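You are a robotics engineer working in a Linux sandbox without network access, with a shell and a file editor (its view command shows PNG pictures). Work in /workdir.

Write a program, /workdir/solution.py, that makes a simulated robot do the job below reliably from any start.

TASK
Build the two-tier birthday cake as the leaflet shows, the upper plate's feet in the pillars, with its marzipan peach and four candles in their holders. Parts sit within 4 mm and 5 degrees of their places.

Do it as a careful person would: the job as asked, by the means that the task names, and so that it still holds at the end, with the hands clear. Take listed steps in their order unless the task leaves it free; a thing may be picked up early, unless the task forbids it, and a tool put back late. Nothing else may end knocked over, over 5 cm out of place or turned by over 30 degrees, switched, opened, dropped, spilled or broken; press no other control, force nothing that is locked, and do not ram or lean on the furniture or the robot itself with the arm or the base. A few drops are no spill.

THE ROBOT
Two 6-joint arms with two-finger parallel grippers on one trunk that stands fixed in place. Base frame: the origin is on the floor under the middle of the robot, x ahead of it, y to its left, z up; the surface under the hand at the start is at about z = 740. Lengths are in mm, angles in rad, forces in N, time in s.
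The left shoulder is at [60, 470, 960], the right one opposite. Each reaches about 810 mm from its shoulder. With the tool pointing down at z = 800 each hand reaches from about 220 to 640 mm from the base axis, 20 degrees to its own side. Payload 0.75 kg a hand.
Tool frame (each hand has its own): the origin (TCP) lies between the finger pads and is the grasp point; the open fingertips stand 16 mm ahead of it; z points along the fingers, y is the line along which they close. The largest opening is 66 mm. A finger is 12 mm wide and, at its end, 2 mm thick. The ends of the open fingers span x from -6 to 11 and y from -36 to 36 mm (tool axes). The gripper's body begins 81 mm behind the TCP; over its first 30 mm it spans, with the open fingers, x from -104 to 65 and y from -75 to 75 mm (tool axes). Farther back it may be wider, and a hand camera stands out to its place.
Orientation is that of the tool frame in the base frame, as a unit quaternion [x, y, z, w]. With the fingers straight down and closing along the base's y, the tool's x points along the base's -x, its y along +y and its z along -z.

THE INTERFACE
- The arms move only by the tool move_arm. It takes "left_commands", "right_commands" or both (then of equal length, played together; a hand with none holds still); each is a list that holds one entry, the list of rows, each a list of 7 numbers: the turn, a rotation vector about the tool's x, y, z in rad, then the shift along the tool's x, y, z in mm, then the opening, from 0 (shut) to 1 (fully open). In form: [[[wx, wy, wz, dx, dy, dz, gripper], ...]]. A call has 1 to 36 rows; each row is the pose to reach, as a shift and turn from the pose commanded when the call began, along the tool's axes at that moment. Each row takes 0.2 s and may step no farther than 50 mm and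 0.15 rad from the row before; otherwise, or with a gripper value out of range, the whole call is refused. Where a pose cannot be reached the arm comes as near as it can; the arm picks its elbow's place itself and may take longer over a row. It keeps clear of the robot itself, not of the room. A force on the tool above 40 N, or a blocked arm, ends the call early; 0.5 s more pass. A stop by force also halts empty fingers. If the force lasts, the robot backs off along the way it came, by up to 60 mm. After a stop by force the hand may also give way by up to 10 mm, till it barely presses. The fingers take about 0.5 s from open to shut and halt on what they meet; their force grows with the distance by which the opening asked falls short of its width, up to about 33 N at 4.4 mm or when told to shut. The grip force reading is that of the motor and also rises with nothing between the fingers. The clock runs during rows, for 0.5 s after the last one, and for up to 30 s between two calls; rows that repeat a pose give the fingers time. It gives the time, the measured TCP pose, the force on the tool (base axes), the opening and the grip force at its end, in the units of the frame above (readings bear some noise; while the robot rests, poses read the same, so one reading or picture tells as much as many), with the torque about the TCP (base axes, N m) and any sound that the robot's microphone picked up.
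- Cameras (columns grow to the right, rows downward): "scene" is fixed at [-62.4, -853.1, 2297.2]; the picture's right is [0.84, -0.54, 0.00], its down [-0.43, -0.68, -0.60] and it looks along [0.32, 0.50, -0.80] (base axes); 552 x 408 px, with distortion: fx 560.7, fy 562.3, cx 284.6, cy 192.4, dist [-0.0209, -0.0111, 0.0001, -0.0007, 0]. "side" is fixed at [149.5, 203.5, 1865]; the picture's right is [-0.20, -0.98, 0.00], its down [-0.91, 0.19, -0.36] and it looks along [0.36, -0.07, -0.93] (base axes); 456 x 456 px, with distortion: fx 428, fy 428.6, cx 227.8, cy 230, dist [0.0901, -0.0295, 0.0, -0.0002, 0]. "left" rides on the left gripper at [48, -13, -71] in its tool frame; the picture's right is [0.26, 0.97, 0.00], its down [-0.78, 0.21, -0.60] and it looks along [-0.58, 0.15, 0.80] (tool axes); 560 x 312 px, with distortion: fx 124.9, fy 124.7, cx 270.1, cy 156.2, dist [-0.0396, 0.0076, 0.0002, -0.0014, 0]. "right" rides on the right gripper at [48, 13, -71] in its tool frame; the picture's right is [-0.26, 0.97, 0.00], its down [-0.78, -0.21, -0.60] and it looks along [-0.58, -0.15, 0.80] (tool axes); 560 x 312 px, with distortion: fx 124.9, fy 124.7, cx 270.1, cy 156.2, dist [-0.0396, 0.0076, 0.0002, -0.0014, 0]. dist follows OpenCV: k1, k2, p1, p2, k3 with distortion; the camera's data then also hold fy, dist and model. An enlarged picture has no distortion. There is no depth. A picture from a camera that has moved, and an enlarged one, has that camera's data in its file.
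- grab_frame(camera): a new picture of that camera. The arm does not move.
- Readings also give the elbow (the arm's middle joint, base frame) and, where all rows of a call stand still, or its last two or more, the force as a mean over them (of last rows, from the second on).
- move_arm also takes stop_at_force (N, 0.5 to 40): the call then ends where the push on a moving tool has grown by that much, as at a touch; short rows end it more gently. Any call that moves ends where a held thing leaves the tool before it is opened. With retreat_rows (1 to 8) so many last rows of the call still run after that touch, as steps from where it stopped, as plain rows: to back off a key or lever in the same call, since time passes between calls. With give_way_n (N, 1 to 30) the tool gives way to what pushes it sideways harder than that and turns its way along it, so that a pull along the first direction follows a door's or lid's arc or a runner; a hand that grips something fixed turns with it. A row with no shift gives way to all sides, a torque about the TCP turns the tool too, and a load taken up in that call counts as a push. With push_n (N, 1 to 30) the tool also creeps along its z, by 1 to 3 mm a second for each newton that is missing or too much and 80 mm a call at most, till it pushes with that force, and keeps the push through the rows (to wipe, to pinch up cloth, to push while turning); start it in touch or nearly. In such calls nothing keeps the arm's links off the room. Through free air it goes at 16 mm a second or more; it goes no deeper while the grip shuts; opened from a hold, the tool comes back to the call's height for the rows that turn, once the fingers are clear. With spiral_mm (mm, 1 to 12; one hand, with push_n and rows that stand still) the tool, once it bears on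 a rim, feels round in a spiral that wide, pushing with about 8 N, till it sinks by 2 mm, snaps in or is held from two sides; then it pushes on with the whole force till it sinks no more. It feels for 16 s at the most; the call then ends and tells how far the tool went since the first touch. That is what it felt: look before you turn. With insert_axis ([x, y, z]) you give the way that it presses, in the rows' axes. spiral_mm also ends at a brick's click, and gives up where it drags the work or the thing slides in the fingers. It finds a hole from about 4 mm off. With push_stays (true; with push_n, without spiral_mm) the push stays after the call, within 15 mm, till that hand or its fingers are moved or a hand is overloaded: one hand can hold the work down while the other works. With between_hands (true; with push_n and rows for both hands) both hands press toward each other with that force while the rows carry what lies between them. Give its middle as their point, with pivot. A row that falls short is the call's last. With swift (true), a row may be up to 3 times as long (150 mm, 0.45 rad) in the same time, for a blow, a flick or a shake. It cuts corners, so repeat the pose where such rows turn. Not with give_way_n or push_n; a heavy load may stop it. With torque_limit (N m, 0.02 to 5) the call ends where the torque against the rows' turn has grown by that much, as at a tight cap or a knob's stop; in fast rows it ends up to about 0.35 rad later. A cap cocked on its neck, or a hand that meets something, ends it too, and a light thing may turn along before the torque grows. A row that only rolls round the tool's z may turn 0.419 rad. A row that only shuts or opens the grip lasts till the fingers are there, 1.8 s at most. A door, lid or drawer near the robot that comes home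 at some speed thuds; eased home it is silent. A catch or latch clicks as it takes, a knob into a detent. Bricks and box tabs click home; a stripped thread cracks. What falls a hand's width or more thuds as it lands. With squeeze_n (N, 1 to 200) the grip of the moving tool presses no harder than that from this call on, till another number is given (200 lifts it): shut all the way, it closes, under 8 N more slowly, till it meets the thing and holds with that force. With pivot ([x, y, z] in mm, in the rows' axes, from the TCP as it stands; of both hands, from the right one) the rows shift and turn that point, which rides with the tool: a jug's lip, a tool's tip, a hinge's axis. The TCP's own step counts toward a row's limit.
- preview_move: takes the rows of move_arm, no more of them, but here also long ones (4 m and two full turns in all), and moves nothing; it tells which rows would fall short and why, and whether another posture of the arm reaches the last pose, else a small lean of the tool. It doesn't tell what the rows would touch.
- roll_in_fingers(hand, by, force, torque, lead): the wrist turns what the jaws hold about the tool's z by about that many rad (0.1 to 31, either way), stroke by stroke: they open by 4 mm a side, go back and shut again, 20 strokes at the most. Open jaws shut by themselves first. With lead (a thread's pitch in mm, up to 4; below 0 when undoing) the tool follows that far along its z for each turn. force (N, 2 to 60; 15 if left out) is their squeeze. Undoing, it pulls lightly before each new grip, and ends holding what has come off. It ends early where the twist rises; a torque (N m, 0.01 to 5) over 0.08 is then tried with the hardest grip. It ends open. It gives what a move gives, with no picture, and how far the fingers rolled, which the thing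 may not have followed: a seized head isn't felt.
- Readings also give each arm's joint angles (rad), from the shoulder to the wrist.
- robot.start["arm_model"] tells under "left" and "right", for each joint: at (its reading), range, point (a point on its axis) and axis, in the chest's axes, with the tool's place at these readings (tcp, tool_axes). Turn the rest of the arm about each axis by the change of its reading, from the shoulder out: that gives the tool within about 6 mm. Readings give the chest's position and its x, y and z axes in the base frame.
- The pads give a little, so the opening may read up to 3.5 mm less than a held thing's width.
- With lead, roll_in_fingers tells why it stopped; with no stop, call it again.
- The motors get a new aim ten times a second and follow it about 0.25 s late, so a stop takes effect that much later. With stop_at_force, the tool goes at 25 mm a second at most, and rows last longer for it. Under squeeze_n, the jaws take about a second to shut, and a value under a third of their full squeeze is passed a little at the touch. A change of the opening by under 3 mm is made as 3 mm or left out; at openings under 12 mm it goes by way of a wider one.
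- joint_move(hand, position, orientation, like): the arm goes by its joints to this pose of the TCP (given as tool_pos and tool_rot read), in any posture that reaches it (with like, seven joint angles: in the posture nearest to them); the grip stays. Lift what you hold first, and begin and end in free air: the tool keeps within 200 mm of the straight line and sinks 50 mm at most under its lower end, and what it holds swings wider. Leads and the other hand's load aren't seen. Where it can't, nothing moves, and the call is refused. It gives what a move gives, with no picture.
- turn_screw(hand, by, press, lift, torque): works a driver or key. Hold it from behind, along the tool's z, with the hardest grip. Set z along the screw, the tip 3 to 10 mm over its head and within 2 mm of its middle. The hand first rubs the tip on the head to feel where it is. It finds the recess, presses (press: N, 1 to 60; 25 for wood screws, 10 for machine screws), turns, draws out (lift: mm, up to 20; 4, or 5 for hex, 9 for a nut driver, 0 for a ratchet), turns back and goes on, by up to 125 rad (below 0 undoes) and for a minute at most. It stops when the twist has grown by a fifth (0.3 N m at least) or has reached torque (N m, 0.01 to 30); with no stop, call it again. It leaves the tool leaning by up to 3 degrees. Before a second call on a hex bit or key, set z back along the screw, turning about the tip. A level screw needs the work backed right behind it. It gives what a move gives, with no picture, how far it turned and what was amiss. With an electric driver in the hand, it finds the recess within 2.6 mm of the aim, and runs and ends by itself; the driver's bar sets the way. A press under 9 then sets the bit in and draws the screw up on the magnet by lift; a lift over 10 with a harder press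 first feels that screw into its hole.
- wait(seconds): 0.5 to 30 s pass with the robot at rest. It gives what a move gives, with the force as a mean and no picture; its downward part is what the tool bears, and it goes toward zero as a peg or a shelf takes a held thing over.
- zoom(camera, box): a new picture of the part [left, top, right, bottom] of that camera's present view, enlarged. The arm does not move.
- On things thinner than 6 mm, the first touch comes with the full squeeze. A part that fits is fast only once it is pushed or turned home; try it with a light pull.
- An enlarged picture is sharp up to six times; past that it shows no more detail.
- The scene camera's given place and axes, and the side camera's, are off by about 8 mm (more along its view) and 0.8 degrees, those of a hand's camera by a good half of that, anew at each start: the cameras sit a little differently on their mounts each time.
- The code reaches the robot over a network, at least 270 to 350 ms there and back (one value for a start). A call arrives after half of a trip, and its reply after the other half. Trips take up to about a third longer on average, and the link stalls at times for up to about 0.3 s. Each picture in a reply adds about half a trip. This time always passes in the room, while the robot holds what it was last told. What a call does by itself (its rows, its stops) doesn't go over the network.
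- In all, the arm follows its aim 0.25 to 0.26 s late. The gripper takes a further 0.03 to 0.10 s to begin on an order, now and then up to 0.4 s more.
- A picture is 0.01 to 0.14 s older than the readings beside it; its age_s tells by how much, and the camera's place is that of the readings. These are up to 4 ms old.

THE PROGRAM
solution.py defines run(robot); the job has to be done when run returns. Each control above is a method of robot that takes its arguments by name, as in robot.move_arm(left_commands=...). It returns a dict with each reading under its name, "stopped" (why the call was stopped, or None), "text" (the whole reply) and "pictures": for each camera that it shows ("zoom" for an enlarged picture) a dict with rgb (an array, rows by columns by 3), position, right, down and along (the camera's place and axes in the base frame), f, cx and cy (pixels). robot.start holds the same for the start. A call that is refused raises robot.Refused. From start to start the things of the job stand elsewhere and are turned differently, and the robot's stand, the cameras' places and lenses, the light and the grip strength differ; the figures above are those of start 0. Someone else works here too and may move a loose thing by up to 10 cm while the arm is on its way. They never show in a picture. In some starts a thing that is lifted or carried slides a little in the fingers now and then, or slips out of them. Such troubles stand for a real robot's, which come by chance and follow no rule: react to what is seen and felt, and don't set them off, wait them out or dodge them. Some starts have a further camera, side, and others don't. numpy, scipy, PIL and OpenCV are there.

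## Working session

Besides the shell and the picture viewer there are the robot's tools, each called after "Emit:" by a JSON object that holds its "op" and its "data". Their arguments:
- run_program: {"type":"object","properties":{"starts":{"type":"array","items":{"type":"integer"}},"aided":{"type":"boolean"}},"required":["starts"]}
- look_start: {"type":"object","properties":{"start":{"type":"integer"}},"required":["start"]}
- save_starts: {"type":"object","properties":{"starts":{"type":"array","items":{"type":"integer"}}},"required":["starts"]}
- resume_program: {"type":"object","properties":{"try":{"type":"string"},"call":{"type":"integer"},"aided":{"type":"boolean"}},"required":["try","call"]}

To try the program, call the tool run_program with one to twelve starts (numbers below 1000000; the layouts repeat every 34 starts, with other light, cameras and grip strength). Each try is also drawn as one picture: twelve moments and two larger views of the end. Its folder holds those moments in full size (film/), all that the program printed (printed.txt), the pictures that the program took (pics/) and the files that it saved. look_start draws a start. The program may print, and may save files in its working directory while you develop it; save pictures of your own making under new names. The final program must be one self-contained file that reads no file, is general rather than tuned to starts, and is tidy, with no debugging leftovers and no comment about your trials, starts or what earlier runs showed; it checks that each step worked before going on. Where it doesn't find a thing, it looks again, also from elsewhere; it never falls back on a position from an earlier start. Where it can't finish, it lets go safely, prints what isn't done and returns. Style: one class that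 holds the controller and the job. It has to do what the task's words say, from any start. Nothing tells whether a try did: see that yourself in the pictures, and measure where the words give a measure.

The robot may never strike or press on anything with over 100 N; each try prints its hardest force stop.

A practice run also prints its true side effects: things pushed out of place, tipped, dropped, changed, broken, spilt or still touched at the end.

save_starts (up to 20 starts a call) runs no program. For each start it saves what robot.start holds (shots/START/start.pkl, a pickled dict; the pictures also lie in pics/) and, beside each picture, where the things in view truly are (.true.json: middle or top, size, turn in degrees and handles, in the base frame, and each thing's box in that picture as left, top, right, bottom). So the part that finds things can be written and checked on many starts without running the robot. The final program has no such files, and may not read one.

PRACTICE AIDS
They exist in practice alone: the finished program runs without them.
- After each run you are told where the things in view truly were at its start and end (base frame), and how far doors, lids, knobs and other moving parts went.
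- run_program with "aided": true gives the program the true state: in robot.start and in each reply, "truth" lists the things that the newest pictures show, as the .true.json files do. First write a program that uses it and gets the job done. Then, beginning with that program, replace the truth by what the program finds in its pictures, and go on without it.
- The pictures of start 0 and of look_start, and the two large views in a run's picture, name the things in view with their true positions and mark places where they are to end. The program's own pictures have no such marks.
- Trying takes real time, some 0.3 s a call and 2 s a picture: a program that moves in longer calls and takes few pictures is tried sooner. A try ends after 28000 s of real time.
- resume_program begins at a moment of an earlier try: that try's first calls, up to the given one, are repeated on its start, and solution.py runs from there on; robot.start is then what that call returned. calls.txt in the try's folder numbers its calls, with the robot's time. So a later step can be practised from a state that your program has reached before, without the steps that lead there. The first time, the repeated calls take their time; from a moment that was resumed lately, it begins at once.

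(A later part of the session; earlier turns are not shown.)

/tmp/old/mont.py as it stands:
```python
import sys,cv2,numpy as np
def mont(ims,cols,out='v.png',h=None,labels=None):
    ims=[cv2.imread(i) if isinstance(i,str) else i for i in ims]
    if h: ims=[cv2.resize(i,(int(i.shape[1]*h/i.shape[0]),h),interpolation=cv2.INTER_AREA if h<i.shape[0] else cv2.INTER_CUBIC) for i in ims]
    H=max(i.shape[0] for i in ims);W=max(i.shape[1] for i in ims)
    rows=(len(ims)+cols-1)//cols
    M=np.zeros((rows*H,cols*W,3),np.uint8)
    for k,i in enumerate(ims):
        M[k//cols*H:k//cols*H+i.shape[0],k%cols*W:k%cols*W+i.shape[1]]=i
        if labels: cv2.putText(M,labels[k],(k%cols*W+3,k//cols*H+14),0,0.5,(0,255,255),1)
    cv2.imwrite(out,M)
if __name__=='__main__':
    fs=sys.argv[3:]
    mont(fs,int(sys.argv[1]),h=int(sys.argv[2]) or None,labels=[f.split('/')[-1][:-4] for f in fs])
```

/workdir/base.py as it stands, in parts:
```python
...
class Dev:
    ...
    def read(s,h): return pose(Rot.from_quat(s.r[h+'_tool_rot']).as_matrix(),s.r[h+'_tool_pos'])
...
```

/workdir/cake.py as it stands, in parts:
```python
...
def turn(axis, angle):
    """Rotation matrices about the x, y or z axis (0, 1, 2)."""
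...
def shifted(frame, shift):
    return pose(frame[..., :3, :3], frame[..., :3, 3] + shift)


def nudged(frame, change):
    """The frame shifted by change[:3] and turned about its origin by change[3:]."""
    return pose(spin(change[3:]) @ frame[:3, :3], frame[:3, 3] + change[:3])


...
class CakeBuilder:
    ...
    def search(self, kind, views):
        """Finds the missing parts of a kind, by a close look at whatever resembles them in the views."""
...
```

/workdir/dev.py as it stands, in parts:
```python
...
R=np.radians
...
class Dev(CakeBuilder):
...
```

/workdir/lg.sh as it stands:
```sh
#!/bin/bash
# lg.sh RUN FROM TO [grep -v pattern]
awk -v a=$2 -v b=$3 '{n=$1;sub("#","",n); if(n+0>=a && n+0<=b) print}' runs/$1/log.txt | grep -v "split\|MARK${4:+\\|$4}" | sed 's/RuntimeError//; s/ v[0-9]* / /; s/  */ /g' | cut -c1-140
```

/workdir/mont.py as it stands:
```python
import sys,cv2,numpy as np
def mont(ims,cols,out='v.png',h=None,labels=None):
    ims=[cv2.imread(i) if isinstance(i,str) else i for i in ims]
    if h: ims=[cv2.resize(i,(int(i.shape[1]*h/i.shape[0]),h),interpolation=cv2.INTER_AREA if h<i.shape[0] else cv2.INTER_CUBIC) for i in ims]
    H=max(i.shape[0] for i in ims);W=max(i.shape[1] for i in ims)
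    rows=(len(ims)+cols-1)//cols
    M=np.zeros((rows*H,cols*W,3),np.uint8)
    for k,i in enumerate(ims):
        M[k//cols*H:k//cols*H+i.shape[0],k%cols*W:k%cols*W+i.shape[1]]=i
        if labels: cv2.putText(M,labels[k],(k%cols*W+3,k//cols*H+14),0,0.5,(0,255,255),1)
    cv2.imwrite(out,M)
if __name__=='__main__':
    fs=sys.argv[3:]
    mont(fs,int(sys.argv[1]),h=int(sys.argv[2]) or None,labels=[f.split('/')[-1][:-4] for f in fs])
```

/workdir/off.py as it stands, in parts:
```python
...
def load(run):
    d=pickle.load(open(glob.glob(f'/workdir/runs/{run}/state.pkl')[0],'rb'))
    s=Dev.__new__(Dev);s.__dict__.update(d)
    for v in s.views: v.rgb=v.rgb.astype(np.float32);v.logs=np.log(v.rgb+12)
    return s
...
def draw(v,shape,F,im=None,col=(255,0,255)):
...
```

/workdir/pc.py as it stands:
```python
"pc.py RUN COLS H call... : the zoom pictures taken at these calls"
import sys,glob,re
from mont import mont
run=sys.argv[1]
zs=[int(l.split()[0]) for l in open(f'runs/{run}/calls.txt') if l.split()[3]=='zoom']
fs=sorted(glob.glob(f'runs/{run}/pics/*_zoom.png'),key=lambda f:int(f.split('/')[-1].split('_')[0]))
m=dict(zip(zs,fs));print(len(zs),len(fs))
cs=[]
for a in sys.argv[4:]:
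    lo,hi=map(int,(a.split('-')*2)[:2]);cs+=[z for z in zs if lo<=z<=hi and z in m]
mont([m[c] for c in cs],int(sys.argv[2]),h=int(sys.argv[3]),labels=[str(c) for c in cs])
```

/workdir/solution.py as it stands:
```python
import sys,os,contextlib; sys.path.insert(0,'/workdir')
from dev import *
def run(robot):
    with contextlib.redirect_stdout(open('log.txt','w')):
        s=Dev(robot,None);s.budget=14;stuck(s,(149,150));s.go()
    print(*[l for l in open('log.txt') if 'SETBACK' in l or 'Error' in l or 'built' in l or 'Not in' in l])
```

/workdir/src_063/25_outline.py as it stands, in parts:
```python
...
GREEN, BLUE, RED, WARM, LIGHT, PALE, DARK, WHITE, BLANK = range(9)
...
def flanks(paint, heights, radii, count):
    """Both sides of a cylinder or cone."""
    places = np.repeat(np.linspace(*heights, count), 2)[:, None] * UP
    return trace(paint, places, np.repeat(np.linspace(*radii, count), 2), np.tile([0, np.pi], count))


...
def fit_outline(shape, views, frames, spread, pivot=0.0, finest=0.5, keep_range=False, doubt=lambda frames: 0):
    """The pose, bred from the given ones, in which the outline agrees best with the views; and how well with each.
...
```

```bash
cd /workdir; cp cake.py solution.py; grep -v MARK runs/063_start149/log.txt | head -6 | cut -c1-200; ./lg.sh 063_start157 500 630; grep -h -A3 "PLATE" runs/063*/log.txt | grep " plate" | cut -c1-200; python3 pc.py 063_start149 6 150 0-121; cp v.png v1.png; python3 pc.py 063_start157 3 300 535-600
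```

```text
#31 FORCE left [-22.2, 16.7, -7.7] [540.0, 68.9, 986.2]
#32 FORCE left [-26.0, 19.2, -6.4] [564.8, 73.2, 942.6]
#36 FORCE left [-12.3, 25.5, -5.9] [469.8, -5.9, 999.5]
#39 FORCE left [14.6, -27.5, 0.9] [486.3, -1.3, 1003.3]
#121 v30 calibrated 14 0.5 [array([577.91,  22.66]), array([601.99, 421.32])]
#121 v30 SETBACK RuntimeError('the right camera saw the cakes too seldom') ['survey', 'calibrate']
#513 track large cake [-1.2 1.03 0. -0.05] [0.67 0.69]
#513 f33 confirm pillar [489.2, 116.4, 850.7] t0.0@0 [0.66 0.63] d [0.1 0.1 0.7]
#513 f34 confirm pillar [488.6, 31.2, 849.1] t0.0@0 [0.64 0.65] d [ 0.5 -0.2 -0.9]
#513 f35 confirm pillar [574.1, 114.8, 849.5] t0.0@0 [0.69 0.71] d [ 0.2 -0.5 -0.5]
#513 f36 confirm pillar [572.7, 30.9, 849.7] t0.0@0 [0.69 0.69] d [-0.2 0.4 -0.3]
#522 track small cake [ 0.07 0.15 -0.19 -0.24] [0.62 0.76]
#522 PLATE 1 head -12->-6 twist 0 worth 2.23 [530.76 445.4 832.81]
#528 f37 plate [531.5, 445.0, 785.7] t0.0@-0 in tool [ 0.91 -40.91 116.21] [ 0.72 -0.42 1.86 0. 0. 0.28] [0.35]
#538 at [-0.1 -0.4 -0.8] 0.2
#542 at [ 0.5 -0.8 0.5] 0.5
 #545 STOP stopped in row 3 (left hand): the held thing left the tool; the commanded pose is now the measured one
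#546 clasp reach 31.0 44.4 1.9
#548 at [ 1.4 -0.9 2.9] 0.5
#550 at [0.3 0. 0.3] 0.3
#551 at [ 0.3 -0.4 -0.4] 0.1
#554 f38 plate [523.2, 447.7, 784.0] t0.0@-0 in tool [ 4.37 -19.1 61.04] [ 9.15 -1.26 0.16 0. 0. 1.96] [0.28]
#559 at [ 0.1 -0.6 -1.3] 0.3
#563 at [ 0.3 -0.5 1. ] 0.1
 #566 STOP stopped in row 3 (left hand): the held thing left the tool; the commanded pose is now the measured one
#567 clasp reach 23.2 44.4 2.3
#569 at [ 0.2 -0.9 -1. ] 0.2
#571 at [ 0.2 -0.6 0.1] 0.4
#573 at [ 0.4 -0.9 -0.8] 0.4
#576 SETBACK ('the plate is not where it should be') ['stack', 'lift_plate', 'sight_plate']
#595 track large cake [ 0.08 -0.24 0. -0.28] [0.54 0.69]
#595 f39 confirm pillar [488.9, 116.4, 850.3] t0.0@0 [0.69 0.65] d [-0.5 0.1 0.3]
#595 f40 confirm pillar [488.4, 31.6, 848.6] t0.0@0 [0.37 0.63] d [ 0.4 0.2 -1.4]
#595 f41 confirm pillar [573.8, 114.8, 850.0] t0.0@0 [0.65 0.72] d [-0.4 -0. 0. ]
#595 f42 confirm pillar [572.5, 30.8, 850.3] t0.0@0 [0.48 0.7 ] d [-0.3 0.8 0.3]
#602 track large cake [-0.49 0.03 0. 0.05] [0.7 0.68]
#602 f43 confirm pillar [488.8, 116.6, 850.3] t0.0@0 [0.67 0.69] d [-0.1 0.3 0.3]
#602 f44 confirm pillar [488.0, 31.9, 850.4] t0.0@0 [0.66 0.62] d [0.5 0.5 0.4]
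#602 f45 confirm pillar [574.0, 114.9, 850.2] t0.0@0 [0.71 0.66] d [ 0.3 -0. 0.2]
#602 f46 confirm pillar [572.1, 30.4, 850.3] t0.0@0 [0.71 0.7 ] d [-0.2 0.3 0.3]
#609 track small cake [0. 0. 0. 0.] [0.1 0.19]
#625 track small cake [0. 0. 0. 0.] [0.2 0.16]
#625 SETBACK ('the small cake is not where it was') ['stack', 'inspect', 'track']
#632 v124  f46 plate [667.5, 420.2, 785.1] t0.0@-0 in tool [  1.64 -41.79 116.13] [ 0.55 -0.09  1.17  0.    0.    1.36] [0.4]
#505 v104  f35 plate [560.5, 452.4, 784.8] t0.0@0 in tool [  3.59 -47.8  116.83] [0.78 0.07 0.62 0.   0.   0.15] [0.37]
#565 v110  f41 plate [513.6, 449.6, 784.8] t0.0@0 in tool [  3.2  -43.25 117.49] [ 1.24 -0.43  1.08  0.    0.    1.22] [0.46]
#505 v99  f34 plate [676.6, 318.1, 784.7] t0.0@-0 in tool [  4.24  45.74 116.19] [ 0.27 -0.53  1.36  0.    0.   -0.02] [0.49]
#527 v105  f37 plate [722.7, 338.0, 784.3] t0.0@0 in tool [  4.22 -43.77 118.5 ] [ 1.09  0.35  0.89  0.    0.   -0.28] [0.53]
#528 v98  f32 plate [721.5, 427.1, 784.6] t0.0@-0 in tool [  4.95 -41.36 117.52] [ 0.83 -0.24  0.04  0.    0.    0.89] [0.41]
#512 v101  f35 plate [646.7, 451.4, 785.6] t0.0@0 in tool [  2.54 -40.45 116.29] [ 0.58 -0.51  1.82  0.    0.   -0.16] [0.48]
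#528 v105  f37 plate [531.5, 445.0, 785.7] t0.0@-0 in tool [  0.91 -40.91 116.21] [ 0.72 -0.42  1.86  0.    0.    0.28] [0.35]
#833 v168 SETBACK RuntimeError('the plate is not where it should be') ['stack', 'turn_plate', 'come_to_plate', 'sight_plate']
#970 v199 SETBACK RuntimeError('the plate is not where it should be') ['stack', 'turn_plate', 'come_to_plate', 'sight_plate']
#1019 v210  f119 plate [453.1, 460.2, 769.2] t0.0@-0 in tool [ -8.83  39.4  109.84] [-2.64 -4.52  4.01  0.    0.    4.01] [0.16]
#1077 v221 SETBACK RuntimeError('the plate is not where it should be') ['stack', 'turn_plate', 'come_to_plate', 'sight_plate']
#503 v100  f33 plate [449.3, 452.2, 784.8] t0.0@-0 in tool [  1.43 -40.75 114.79] [-0.39 -0.07  1.17  0.    0.    0.78] [0.43]
#545 v106  f40 plate [507.6, 401.3, 785.0] t0.0@0 in tool [  4.49 -40.75 116.25] [0.14 0.23 1.57 0.   0.   0.79] [0.44]
#523 v108  f37 plate [630.3, 408.9, 784.4] t0.0@-0 in tool [  4.11 -39.98 115.75] [ 0.02 -0.5   1.49  0.    0.    0.86] [0.34]
420 420
241 241
```

View /workdir/v1.png

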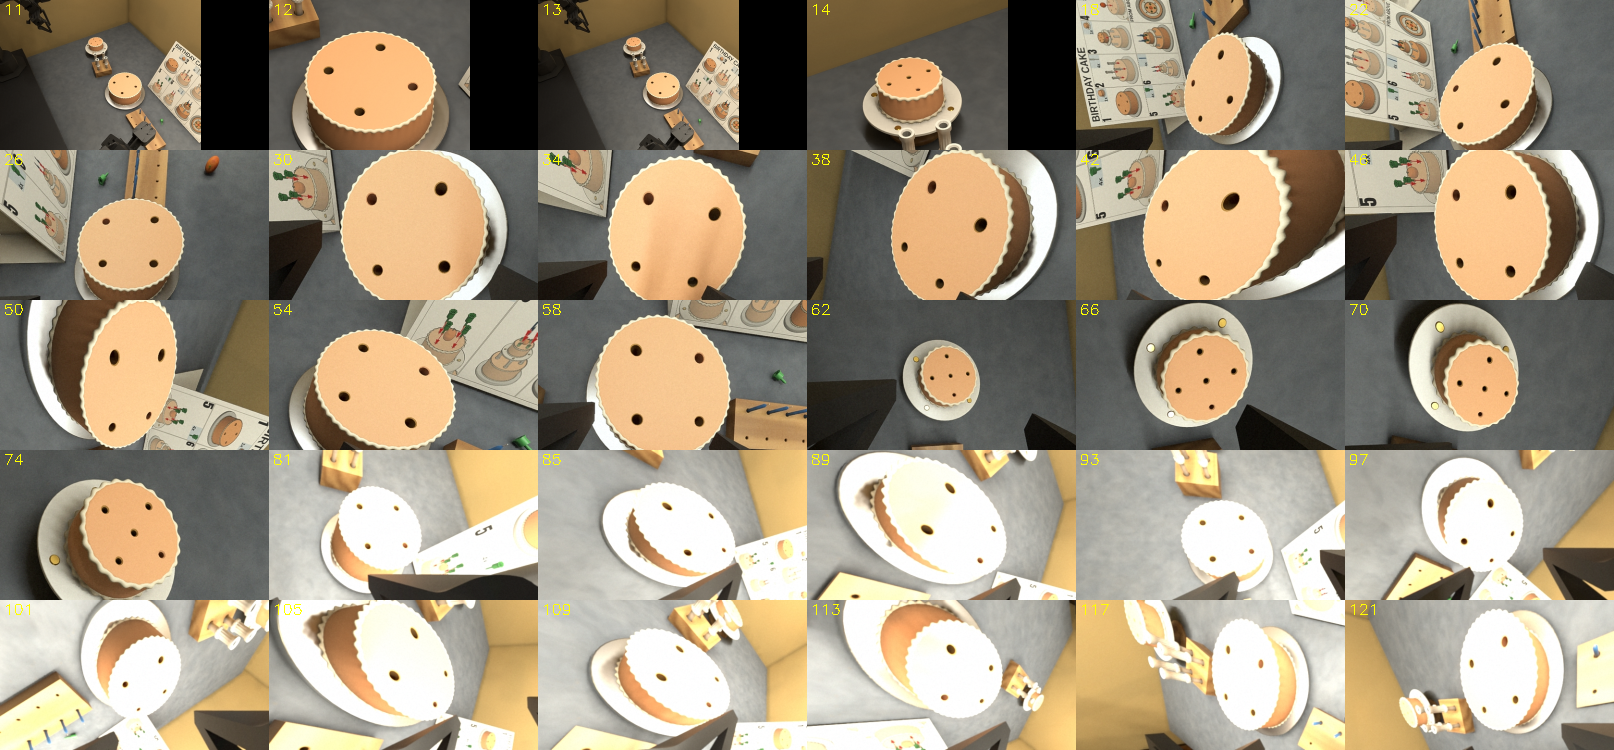

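View /workdir/v.png

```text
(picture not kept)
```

```bash
cd /workdir; for f in runs/0[56]*/log.txt; do grep -A7 "clasp reach" $f | grep " plate \[" | sed 's/.*in tool \[[^]]*\] //; s/  */ /g' | awk -v f=$(basename $(dirname $f)) '{gsub(/[][]/,""); printf "%s %.1f/%.1f(%s) ", (NR==1?f:""), $1,$2,$7} END{if(NR)print ""}'; done | sed 's/_start/:/' | paste - - - | column -t -s$'\t' | cut -c1-200; cat > ex.py <<'E'
"ex.py RUN lo hi : keep only some views of a run's state"
from off import *
def part(run,ids):
    d=pickle.load(open(f'/workdir/runs/{run}/state.pkl','rb'));s=Dev.__new__(Dev);s.__dict__.update(d)
    s.views=[v if (i in ids if not callable(ids) else ids(v)) else None for i,v in enumerate(s.views)]
    for v in s.views:
        if v: v.rgb=v.rgb.astype(np.float32);v.logs=np.log(v.rgb+12)
    return s
E
cat > t8.py <<'E'
from ex import *
s=part('063_start157',range(104,108));ims=[]
k,ids,F,_,_=s.fits[38];v=s.views[ids[0]];g=lambda v:(255*(v.rgb[:,:,::-1]/255)**0.5).astype(np.uint8).copy()
ims.append(draw(v,OUTLINES['plate'],F,g(v)))
G=shifted(F,[-9.15,1.26,0]);ims.append(draw(v,OUTLINES['plate'],G,g(v)))
ims.append(g(s.views[106]));ims.append(draw(s.views[104],OUTLINES['plate'],s.fits[37][2],g(s.views[104])))
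mont(ims,2,h=440)
E
python3 t8.py
```

```text
bash: column: command not found
```

View /workdir/v.png

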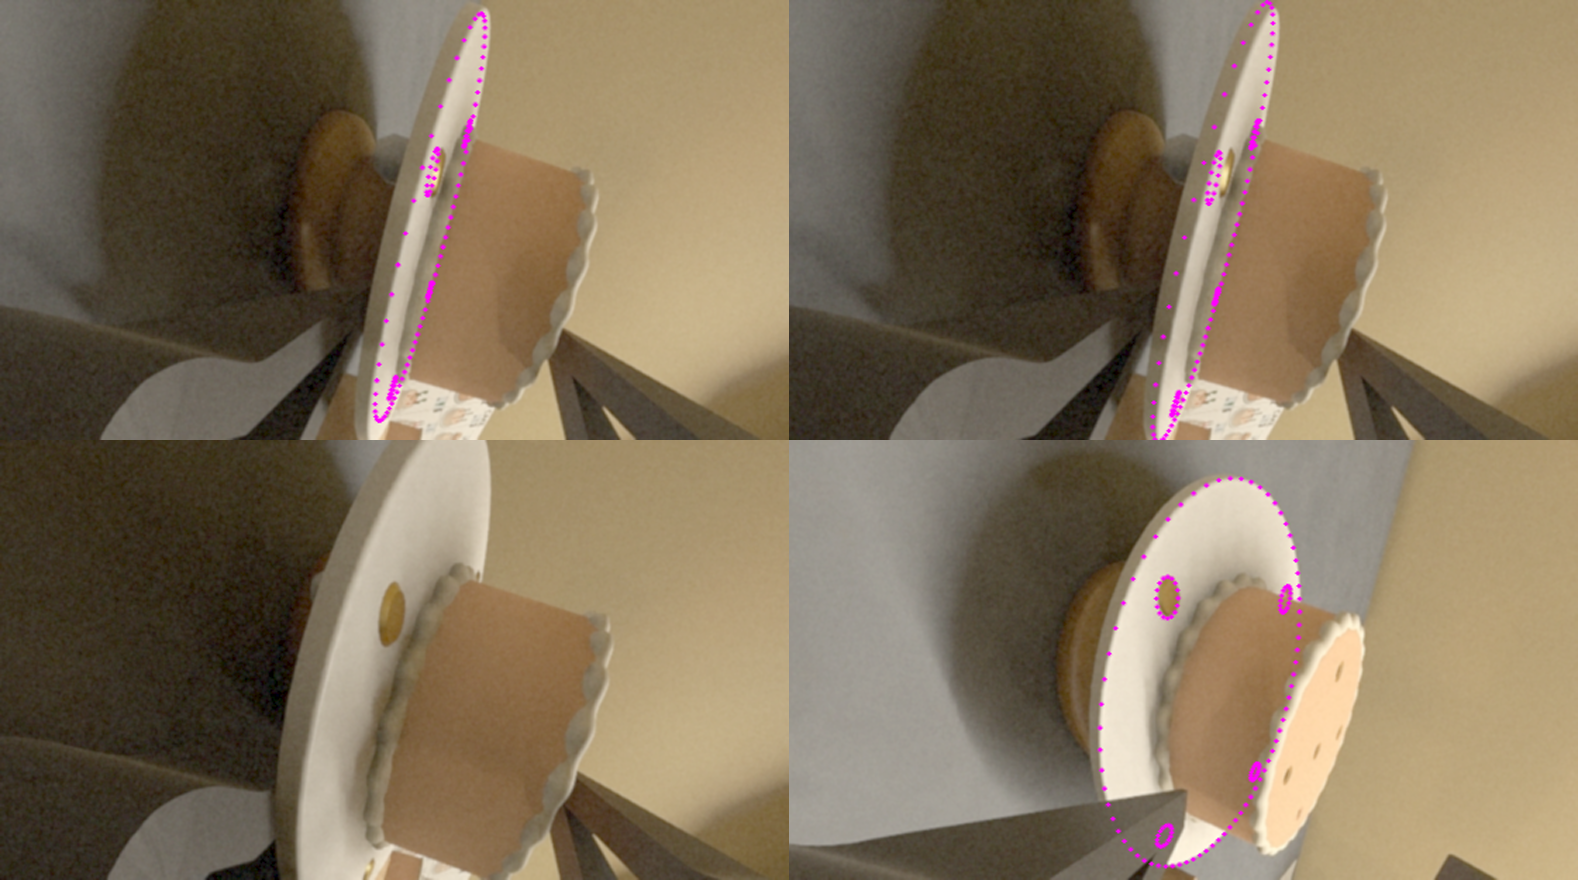

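```bash
cd /workdir; cat > t8.py <<'E'
from ex import *
import re,gc
out=[]
for f in sorted(glob.glob('runs/0[456]*/log.txt')):
    L=open(f).read().split('\n');run=f.split('/')[1]
    if not os.path.exists(f'runs/{run}/state.pkl'): continue
    i=[n for n,l in enumerate(L) if 'clasp reach' in l]
    if not i: continue
    l=[x for x in L[i[0]:i[0]+9] if ' plate [' in x]
    if not l: continue
    pl=[x for x in L[:i[0]] if 'PLATE' in x][-1];c=np.array(re.findall(r'\[([^\]]*)\]',pl)[-1].split(),float);head=float(re.search(r'head (-?\d+)',pl)[1])
    n=int(re.search(r' f(\d+) plate',l[0])[1]);b=re.findall(r'\[([^\]]*)\]',l[0]);d=np.array(b[-2].split(),float)
    s=pickle.load(open(f'runs/{run}/state.pkl','rb'));k,ids,F,_,_=s['fits'][n];v=s['views'][ids[0]];del s;gc.collect()
    later=[np.array(re.findall(r'\[([^\]]*)\]',x)[1].split(),float) for x in L[i[-1]:] if ' plate [' in x][:1]
    out.append(dict(run=run,v=v,F=F,d=d,c=c,head=head,sh=float(b[-1]),n=len(i),reach=[float(L[j].split('reach')[1].split()[0]) for j in i],later=later))
pickle.dump(out,open('drag.pkl','wb'));print(len(out))
E
python3 t8.py; cat > t9.py <<'E'
from off import *
D=pickle.load(open('drag.pkl','rb'));rows=[]
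fl=np.vstack([OUTLINES['plate'],flanks(WHITE,(-38,-5),(45,45),12)])
for o in D:
    v=o['v'];v.rgb=v.rgb.astype(np.float32);v.logs=np.log(v.rgb+12)
    G=nudged(o['F'],-o['d']/[1,1,1,57,57,57]);u=turn(2,R(o['head']))
    f=lambda F:(-(F[:3,3]-o['c'])@u*[1,1,-1])
    A,sa=fit_outline(OUTLINES['plate'],[v],G,[4,4,2,0,0,.02],-TIER)
    B,sb=fit_outline(fl,[v],G,[4,4,2,0,0,.02],-TIER)
    rows.append([f(o['F'])[0],f(A)[0],f(B)[0]])
    print(o['run'][:3],o['run'][9:],o['reach'][1:],f(o['F']).round(1)[[0,2]],o['sh'],'|',f(A).round(1)[[0,2]],sa,'|',f(B).round(1),sb,o['later'] and round(o['later'][0][2]))
print(np.mean(rows,0),np.std(rows,0),np.min(rows,0),np.max(rows,0))
E
python3 t9.py | sed 's/  */ /g; s/\[ /[/g'; sed -n 1,60p src/25_outline.py
```

```text
87
040 10 [14.0] [18.1 1.1] 0.31 | [18.1 1.1] [0.31] | [19.4 -4.6 1.6] [0.29] 31
040 13 [14.0] [16.9 0.4] 0.33 | [17.5 0.6] [0.34] | [19.5 -3.1 1.3] [0.3] 30
040 5 [14.5] [15.8 0.8] 0.24 | [2.4 -9. ] [0.27] | [3.2 -5.3 -7.8] [0.27] 30
041 35 [14.0] [17.6 -0.1] 0.45 | [17.6 -0.1] [0.45] | [18.4 -3.4 0.1] [0.39] 30
041 44 [14.0] [18.9 0.3] 0.32 | [18.9 0.2] [0.32] | [23.4 -4.2 1.7] [0.29] 31
041 52 [14.0] [16.7 0.6] 0.32 | [16.4 0.5] [0.32] | [18.5 -3.7 1. ] [0.3] 31
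042 35 [14.2] [16.8 -0.3] 0.45 | [16.9 -0.2] [0.46] | [17.9 -0.7 0. ] [0.4] 30
042 38 [14.0] [17.2 1.3] 0.42 | [18. 1.5] [0.43] | [17.8 0.1 1.5] [0.38] 29
043 54 [14.0] [17.9 0.4] 0.39 | [18. 0.4] [0.39] | [18. 0.4 0.4] [0.34] 32
043 58 [14.9] [16. 0.] 0.32 | [16. 0.1] [0.32] | [19.2 1.2 0.8] [0.32] 30
043 62 [14.5] [16.8 2. ] 0.3 | [16.9 2. ] [0.3] | [19.5 -2.7 3.1] [0.3] 29
043 63 [14.0] [17.4 1.9] 0.3 | [17.4 1.9] [0.3] | [20.2 3.1 2.2] [0.3] 31
044 43 [15.1] [16.3 1.8] 0.25 | [18.3 2.6] [0.29] | [-1.6 -2.9 -8.7] [0.24] 32
044 47 [15.8] [15.2 0.9] 0.33 | [15.5 1. ] [0.33] | [28. -4.8 5.2] [0.35] 32
044 49 [14.0] [17. 1.1] 0.28 | [17. 1.2] [0.28] | [20.5 -2.9 1.9] [0.29] 34
044 55 [14.1] [16.8 1.3] 0.23 | [3. -8.7] [0.27] | [4.5 15.5 -8.3] [0.3] 29
044 59 [14.0] [17.7 0.2] 0.32 | [17.6 0.2] [0.32] | [19.4 -5.9 0.9] [0.29] 30
044 60 [14.4] [16.9 1.2] 0.31 | [18. 1.4] [0.32] | [30.7 -4.5 6.1] [0.31] 29
045 46 [14.0] [17.5 1.1] 0.4 | [17.5 1.1] [0.4] | [18.2 0. 1.4] [0.35] []
045 50 [14.0] [18. 1.] 0.27 | [18. 1.] [0.27] | [21.6 -5.5 1.7] [0.28] []
045 56 [14.0] [23.5 1.5] 0.33 | [23.5 1.5] [0.33] | [25.3 -5.4 2.4] [0.32] []
045 59 [14.0] [17.7 0.9] 0.34 | [17.7 0.9] [0.34] | [20.5 -2.9 1.8] [0.31] 30
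045 60 [19.2, 14.0] [11.7 1.6] 0.31 | [12. 1.7] [0.31] | [14.7 -5.9 2.6] [0.29] []
045 64 [15.0] [16.1 0.9] 0.31 | [16.3 1.1] [0.32] | [19.9 -3.1 2.2] [0.3] 31
046 46 [14.0] [19. 0.4] 0.46 | [19. 0.4] [0.46] | [18.9 0.6 0.3] [0.4] 32
046 50 [14.5] [15.2 0.7] 0.45 | [15.2 0.6] [0.45] | [15.2 -0.5 0.6] [0.4] 28
046 56 [14.0] [18.3 1.2] 0.32 | [18.5 1.4] [0.33] | [20.9 -4.5 2.4] [0.29] 30
046 60 [14.0] [17.9 2. ] 0.32 | [17.8 2. ] [0.32] | [19.5 -4.4 2.9] [0.29] 30
046 61 [14.0, 14.0] [17.7 1.4] 0.31 | [17.1 1.3] [0.3] | [18.8 -3.8 2. ] [0.29] 22
046 65 [14.6] [16.7 -0.6] 0.38 | [16.7 -0.6] [0.38] | [16.8 0.3 -0.5] [0.34] 30
050 71 [14.0] [19.1 0.6] 0.41 | [19.1 0.6] [0.41] | [19.1 1.2 0.6] [0.37] 31
050 73 [14.0] [18.9 2.1] 0.36 | [18.9 2.1] [0.36] | [18.7 -0.3 2. ] [0.31] 30
050 74 [14.0] [18.7 1.9] 0.25 | [11.5 -6.7] [0.28] | [8.2 -2.4 -5.9] [0.27] 32
050 75 [14.0] [18.1 0.5] 0.43 | [18.1 0.4] [0.42] | [18.1 1.4 0.5] [0.37] 30
050 76 [14.0] [17.9 0.8] 0.41 | [17.9 0.8] [0.41] | [18.4 0.3 1. ] [0.36] 29
050 79 [14.0] [16. 1.9] 0.31 | [16.2 2. ] [0.31] | [18.7 -5.5 2.8] [0.29] 30
051 100 [14.8] [16.1 1.2] 0.32 | [16.1 1.3] [0.32] | [16. 0.3 1.2] [0.29] 30
051 101 [14.0] [18.7 1.9] 0.28 | [-5. -10.] [0.26] | [-12.1 8.1 -12.2] [0.27] 29
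051 72 [14.0] [18.4 1.4] 0.41 | [18.3 1.4] [0.41] | [18.6 0.4 1.5] [0.36] 30
051 82 [14.0] [16.9 1.3] 0.26 | [18. 1.7] [0.27] | [29.6 -5. 4.8] [0.32] 29
051 85 [15.2] [15.9 1.2] 0.41 | [15.9 1.2] [0.41] | [15.3 0.5 0.9] [0.35] 32
051 87 [14.0] [18.5 1.9] 0.31 | [18.5 1.9] [0.31] | [20.8 -2.1 2.8] [0.3] 32
051 91 [14.0] [18.5 1.1] 0.28 | [19.2 1.3] [0.29] | [21.9 -1.8 2. ] [0.28] 31
051 95 [14.0] [18.1 -0. ] 0.33 | [18.1 0. ] [0.33] | [20.8 -3.6 0.9] [0.29] 35
053 102 [14.0] [17.3 0.9] 0.27 | [19.1 1.7] [0.31] | [21.4 -4.2 2.1] [0.32] 29
053 104 [15.3] [16.2 0.8] 0.32 | [16.8 1. ] [0.32] | [30.3 -3.8 5.2] [0.36] 29
053 108 [14.0] [18.4 1.5] 0.28 | [20.5 2.1] [0.3] | [22.6 -4.7 2.4] [0.31] 31
053 110 [14.0] [18.6 1.8] 0.4 | [18.6 2. ] [0.4] | [18.6 -1.3 2. ] [0.34] 29
053 113 [14.7] [15. 1.4] 0.28 | [14.9 1.4] [0.28] | [18.4 -5.9 2.1] [0.29] 31
053 116 [15.4] [15.8 1.9] 0.25 | [17.4 2.6] [0.3] | [20. -3.7 3.5] [0.3] 29
055 118 [14.0] [19.3 0.9] 0.3 | [18.4 0.6] [0.29] | [22.2 -2.8 1.9] [0.28] 31
055 122 [14.0] [19.1 2.8] 0.29 | [18.3 2.5] [0.31] | [20.9 -3.6 3.1] [0.3] 30
055 123 [14.0] [17.2 1.4] 0.31 | [17.4 1.6] [0.31] | [29.2 -3.8 4.9] [0.35] 31
059 123 [14.0] [17.2 1.2] 0.3 | [17.2 1.2] [0.3] | [29.3 -3.8 4.4] [0.35] 28
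059 129 [14.3] [16.1 1. ] 0.31 | [16.7 1.2] [0.31] | [20.4 -3.9 2. ] [0.3] 31
059 130 [14.0] [17.9 1. ] 0.31 | [17.9 1. ] [0.31] | [20.8 1.7 1.3] [0.3] 29
059 131 [14.9] [16. 0.5] 0.33 | [16.1 0.4] [0.33] | [18.8 -4.1 1.7] [0.29] 30
059 132 [14.0] [19.1 1.1] 0.3 | [19.1 1.1] [0.3] | [21.9 -4.3 1.8] [0.29] 31
059 133 [15.0] [15.9 -0.1] 0.4 | [15.9 -0.1] [0.4] | [16.7 -0.5 0.1] [0.35] 31
059 134 [14.0] [18.5 2.3] 0.31 | [18.5 2.3] [0.31] | [22.3 -4.6 3.1] [0.31] 30
059 135 [14.0] [18. 1.6] 0.28 | [18.7 1.8] [0.29] | [21.5 -6.2 2.6] [0.28] 30
059 136 [14.0] [18.7 0.9] 0.31 | [20.1 1.6] [0.33] | [22.3 -4.9 2.1] [0.32] 29
059 137 [14.0] [18.9 -0.8] 0.46 | [18.9 -0.8] [0.46] | [19.1 0.1 -0.7] [0.42] 32
059 138 [14.7] [15.9 1.4] 0.27 | [5.9 -6.4] [0.26] | [8.9 -2.6 -5.1] [0.26] 33
059 139 [14.0] [18.6 0.5] 0.4 | [18.5 0.5] [0.4] | [18.3 1.3 0.4] [0.37] 29
060 129 [14.1] [16.4 1. ] 0.32 | [16.4 1. ] [0.32] | [19.1 -4.9 1.8] [0.3] 31
060 135 [14.0] [17.6 2.3] 0.29 | [17.1 2.2] [0.29] | [19.6 -4.3 3.2] [0.28] 29
060 140 [14.0] [17.5 1.5] 0.4 | [18.1 2. ] [0.41] | [17.5 1.9 1.7] [0.37] 28
060 141 [14.0] [19.5 1.6] 0.34 | [20. 1.8] [0.35] | [31.5 -5.3 6. ] [0.36] 30
060 142 [19.2, 14.0] [12.3 0.8] 0.2 | [19.6 2.8] [0.31] | [21.8 -4.2 3.3] [0.32] 35
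060 143 [14.7] [16.2 0.8] 0.41 | [16.2 0.9] [0.41] | [16.3 -0.3 1. ] [0.36] 30
060 144 [14.0] [18.5 0.4] 0.41 | [18.5 0.4] [0.41] | [18.5 -0.7 0.4] [0.35] 29
060 145 [16.2] [14.7 2.6] 0.28 | [14.9 2.6] [0.28] | [17.5 -3.9 3.3] [0.29] 34
060 146 [14.0] [20.2 1.7] 0.32 | [20.2 1.7] [0.32] | [20.2 -3.5 1.7] [0.27] 32
060 147 [14.0] [16.9 0.8] 0.22 | [19. 1.6] [0.26] | [21.3 -6.6 2. ] [0.3] 30
060 148 [14.0] [17.4 1.3] 0.4 | [17.5 1.3] [0.4] | [17.5 0.4 1.3] [0.35] 29
063 150 [14.0] [17.4 1.2] 0.32 | [17.5 1.4] [0.34] | [19.9 -4.8 2.3] [0.3] 29
063 151 [15.9] [15.1 1.1] 0.29 | [16.1 1.5] [0.29] | [18.5 -3.5 2.1] [0.29] 30
063 152 [14.8] [16.5 0.6] 0.31 | [17.5 1.1] [0.32] | [20.4 -4.5 1.7] [0.31] 29
063 153 [14.0] [18.5 0.8] 0.39 | [18.5 1. ] [0.4] | [18.5 0.6 1. ] [0.34] 30
063 154 [14.3] [16.7 1.4] 0.31 | [17.7 2. ] [0.36] | [21. -3.1 2.7] [0.33] 30
063 155 [14.0] [17.3 0.7] 0.31 | [17.8 0.8] [0.31] | [20.1 -4. 1.8] [0.29] 31
063 156 [16.1] [14.2 2.6] 0.33 | [14.8 2.8] [0.34] | [14.8 -0.9 2.8] [0.29] 31
063 157 [23.2] [7.8 0.2] 0.28 | [7.7 0.2] [0.28] | [30.8 -4.8 1.1] [0.36] 110
063 158 [14.0] [18.5 0.9] 0.3 | [19.2 1. ] [0.31] | [20.7 -5.7 1.7] [0.3] 31
063 159 [14.0] [18.9 2.3] 0.29 | [18.9 2.2] [0.29] | [21. -4.4 2.8] [0.29] 30
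063 160 [20.5, 14.0] [10.9 2.5] 0.28 | [7.8 -9.9] [0.24] | [23.4 -2.7 -8.1] [0.37] 31
[17.14 16.66 19.23] [2.01 4.06 6.21] [7.84 -5.03 -12.08] [23.48 23.46 31.55]

# ---------------------------------------------------------------- outlines
# An outline is a table of points. Each row holds a place on an axis, the radius and phase round that axis as the
# camera sees it, whether the piece is a ball, a fixed normal (for straight edges) and the paint within.

GREEN, BLUE, RED, WARM, LIGHT, PALE, DARK, WHITE, BLANK = range(9)


def trace(paint, places, radius=0.0, phase=0.0, ball=False, normal=(0, 0, 0)):
    columns = np.broadcast_arrays(*np.transpose(places), radius, phase, ball, *normal, paint)
    return np.stack(columns, axis=1).astype(float)


def flanks(paint, heights, radii, count):
    """Both sides of a cylinder or cone."""
    places = np.repeat(np.linspace(*heights, count), 2)[:, None] * UP
    return trace(paint, places, np.repeat(np.linspace(*radii, count), 2), np.tile([0, np.pi], count))


def rim(paint, place, radius, count, half=0, ball=False):
    """A circle round the axis; half is 1 or -1 for the part that bounds the upper or lower end of a solid."""
    phase = (np.arange(count) + 0.5) / count * np.pi * (half or 2)
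    return trace(paint, place * UP if np.isscalar(place) else place, radius, phase, ball)


def border(paint, corners, spacing):
    """The straight edges of a flat shape with these corners."""
    sides = np.roll(corners, -1, axis=0) - corners
    facing = unit(np.cross(sides[0], sides[1]))
    return np.vstack([trace(paint, np.linspace(corner, corner + side, int(norm(side) / spacing) + 2)[1:-1],
                            normal=np.cross(unit(side), facing)) for corner, side in zip(corners, sides)])


def edged(*pieces):
    """An outline that also counts plain edges, for a thing whose colour is lost in shadow."""
    rows = np.vstack(pieces)
    return np.vstack([rows, np.c_[rows[:, :-1], np.full(len(rows), WHITE)]])


def tint(paint, logs):
    """How strongly logarithmic colours lean toward a paint."""
    red, green, blue = logs[..., 0], logs[..., 1], logs[..., 2]
    if paint == GREEN:
        return (green - np.maximum(red, blue) - 0.08) / 0.25
    if paint == BLUE:
        return (np.minimum(blue - red, 3 * (blue - green) + 0.3) - 0.2) / 0.25
    if paint == RED:
        return (red - green - 0.35) / 0.3
    return (red - blue - 0.25) / 0.3 if paint == WARM else blue / 0.5


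def contrast(paint, inner, outer):
    """How well the colours on both sides of an edge go with a thing of that paint, up to 1."""
    step = inner - outer
    if paint in (WHITE, BLANK):
        edge = np.tanh((np.abs(step[..., 2]) + np.abs(step[..., 2] - step[..., 0])) ** 2 / 0.1)
        return edge if paint == WHITE else -edge
    if paint == LIGHT:
        return np.tanh(step[..., 0] / 0.3)
    if paint in (PALE, DARK):
```

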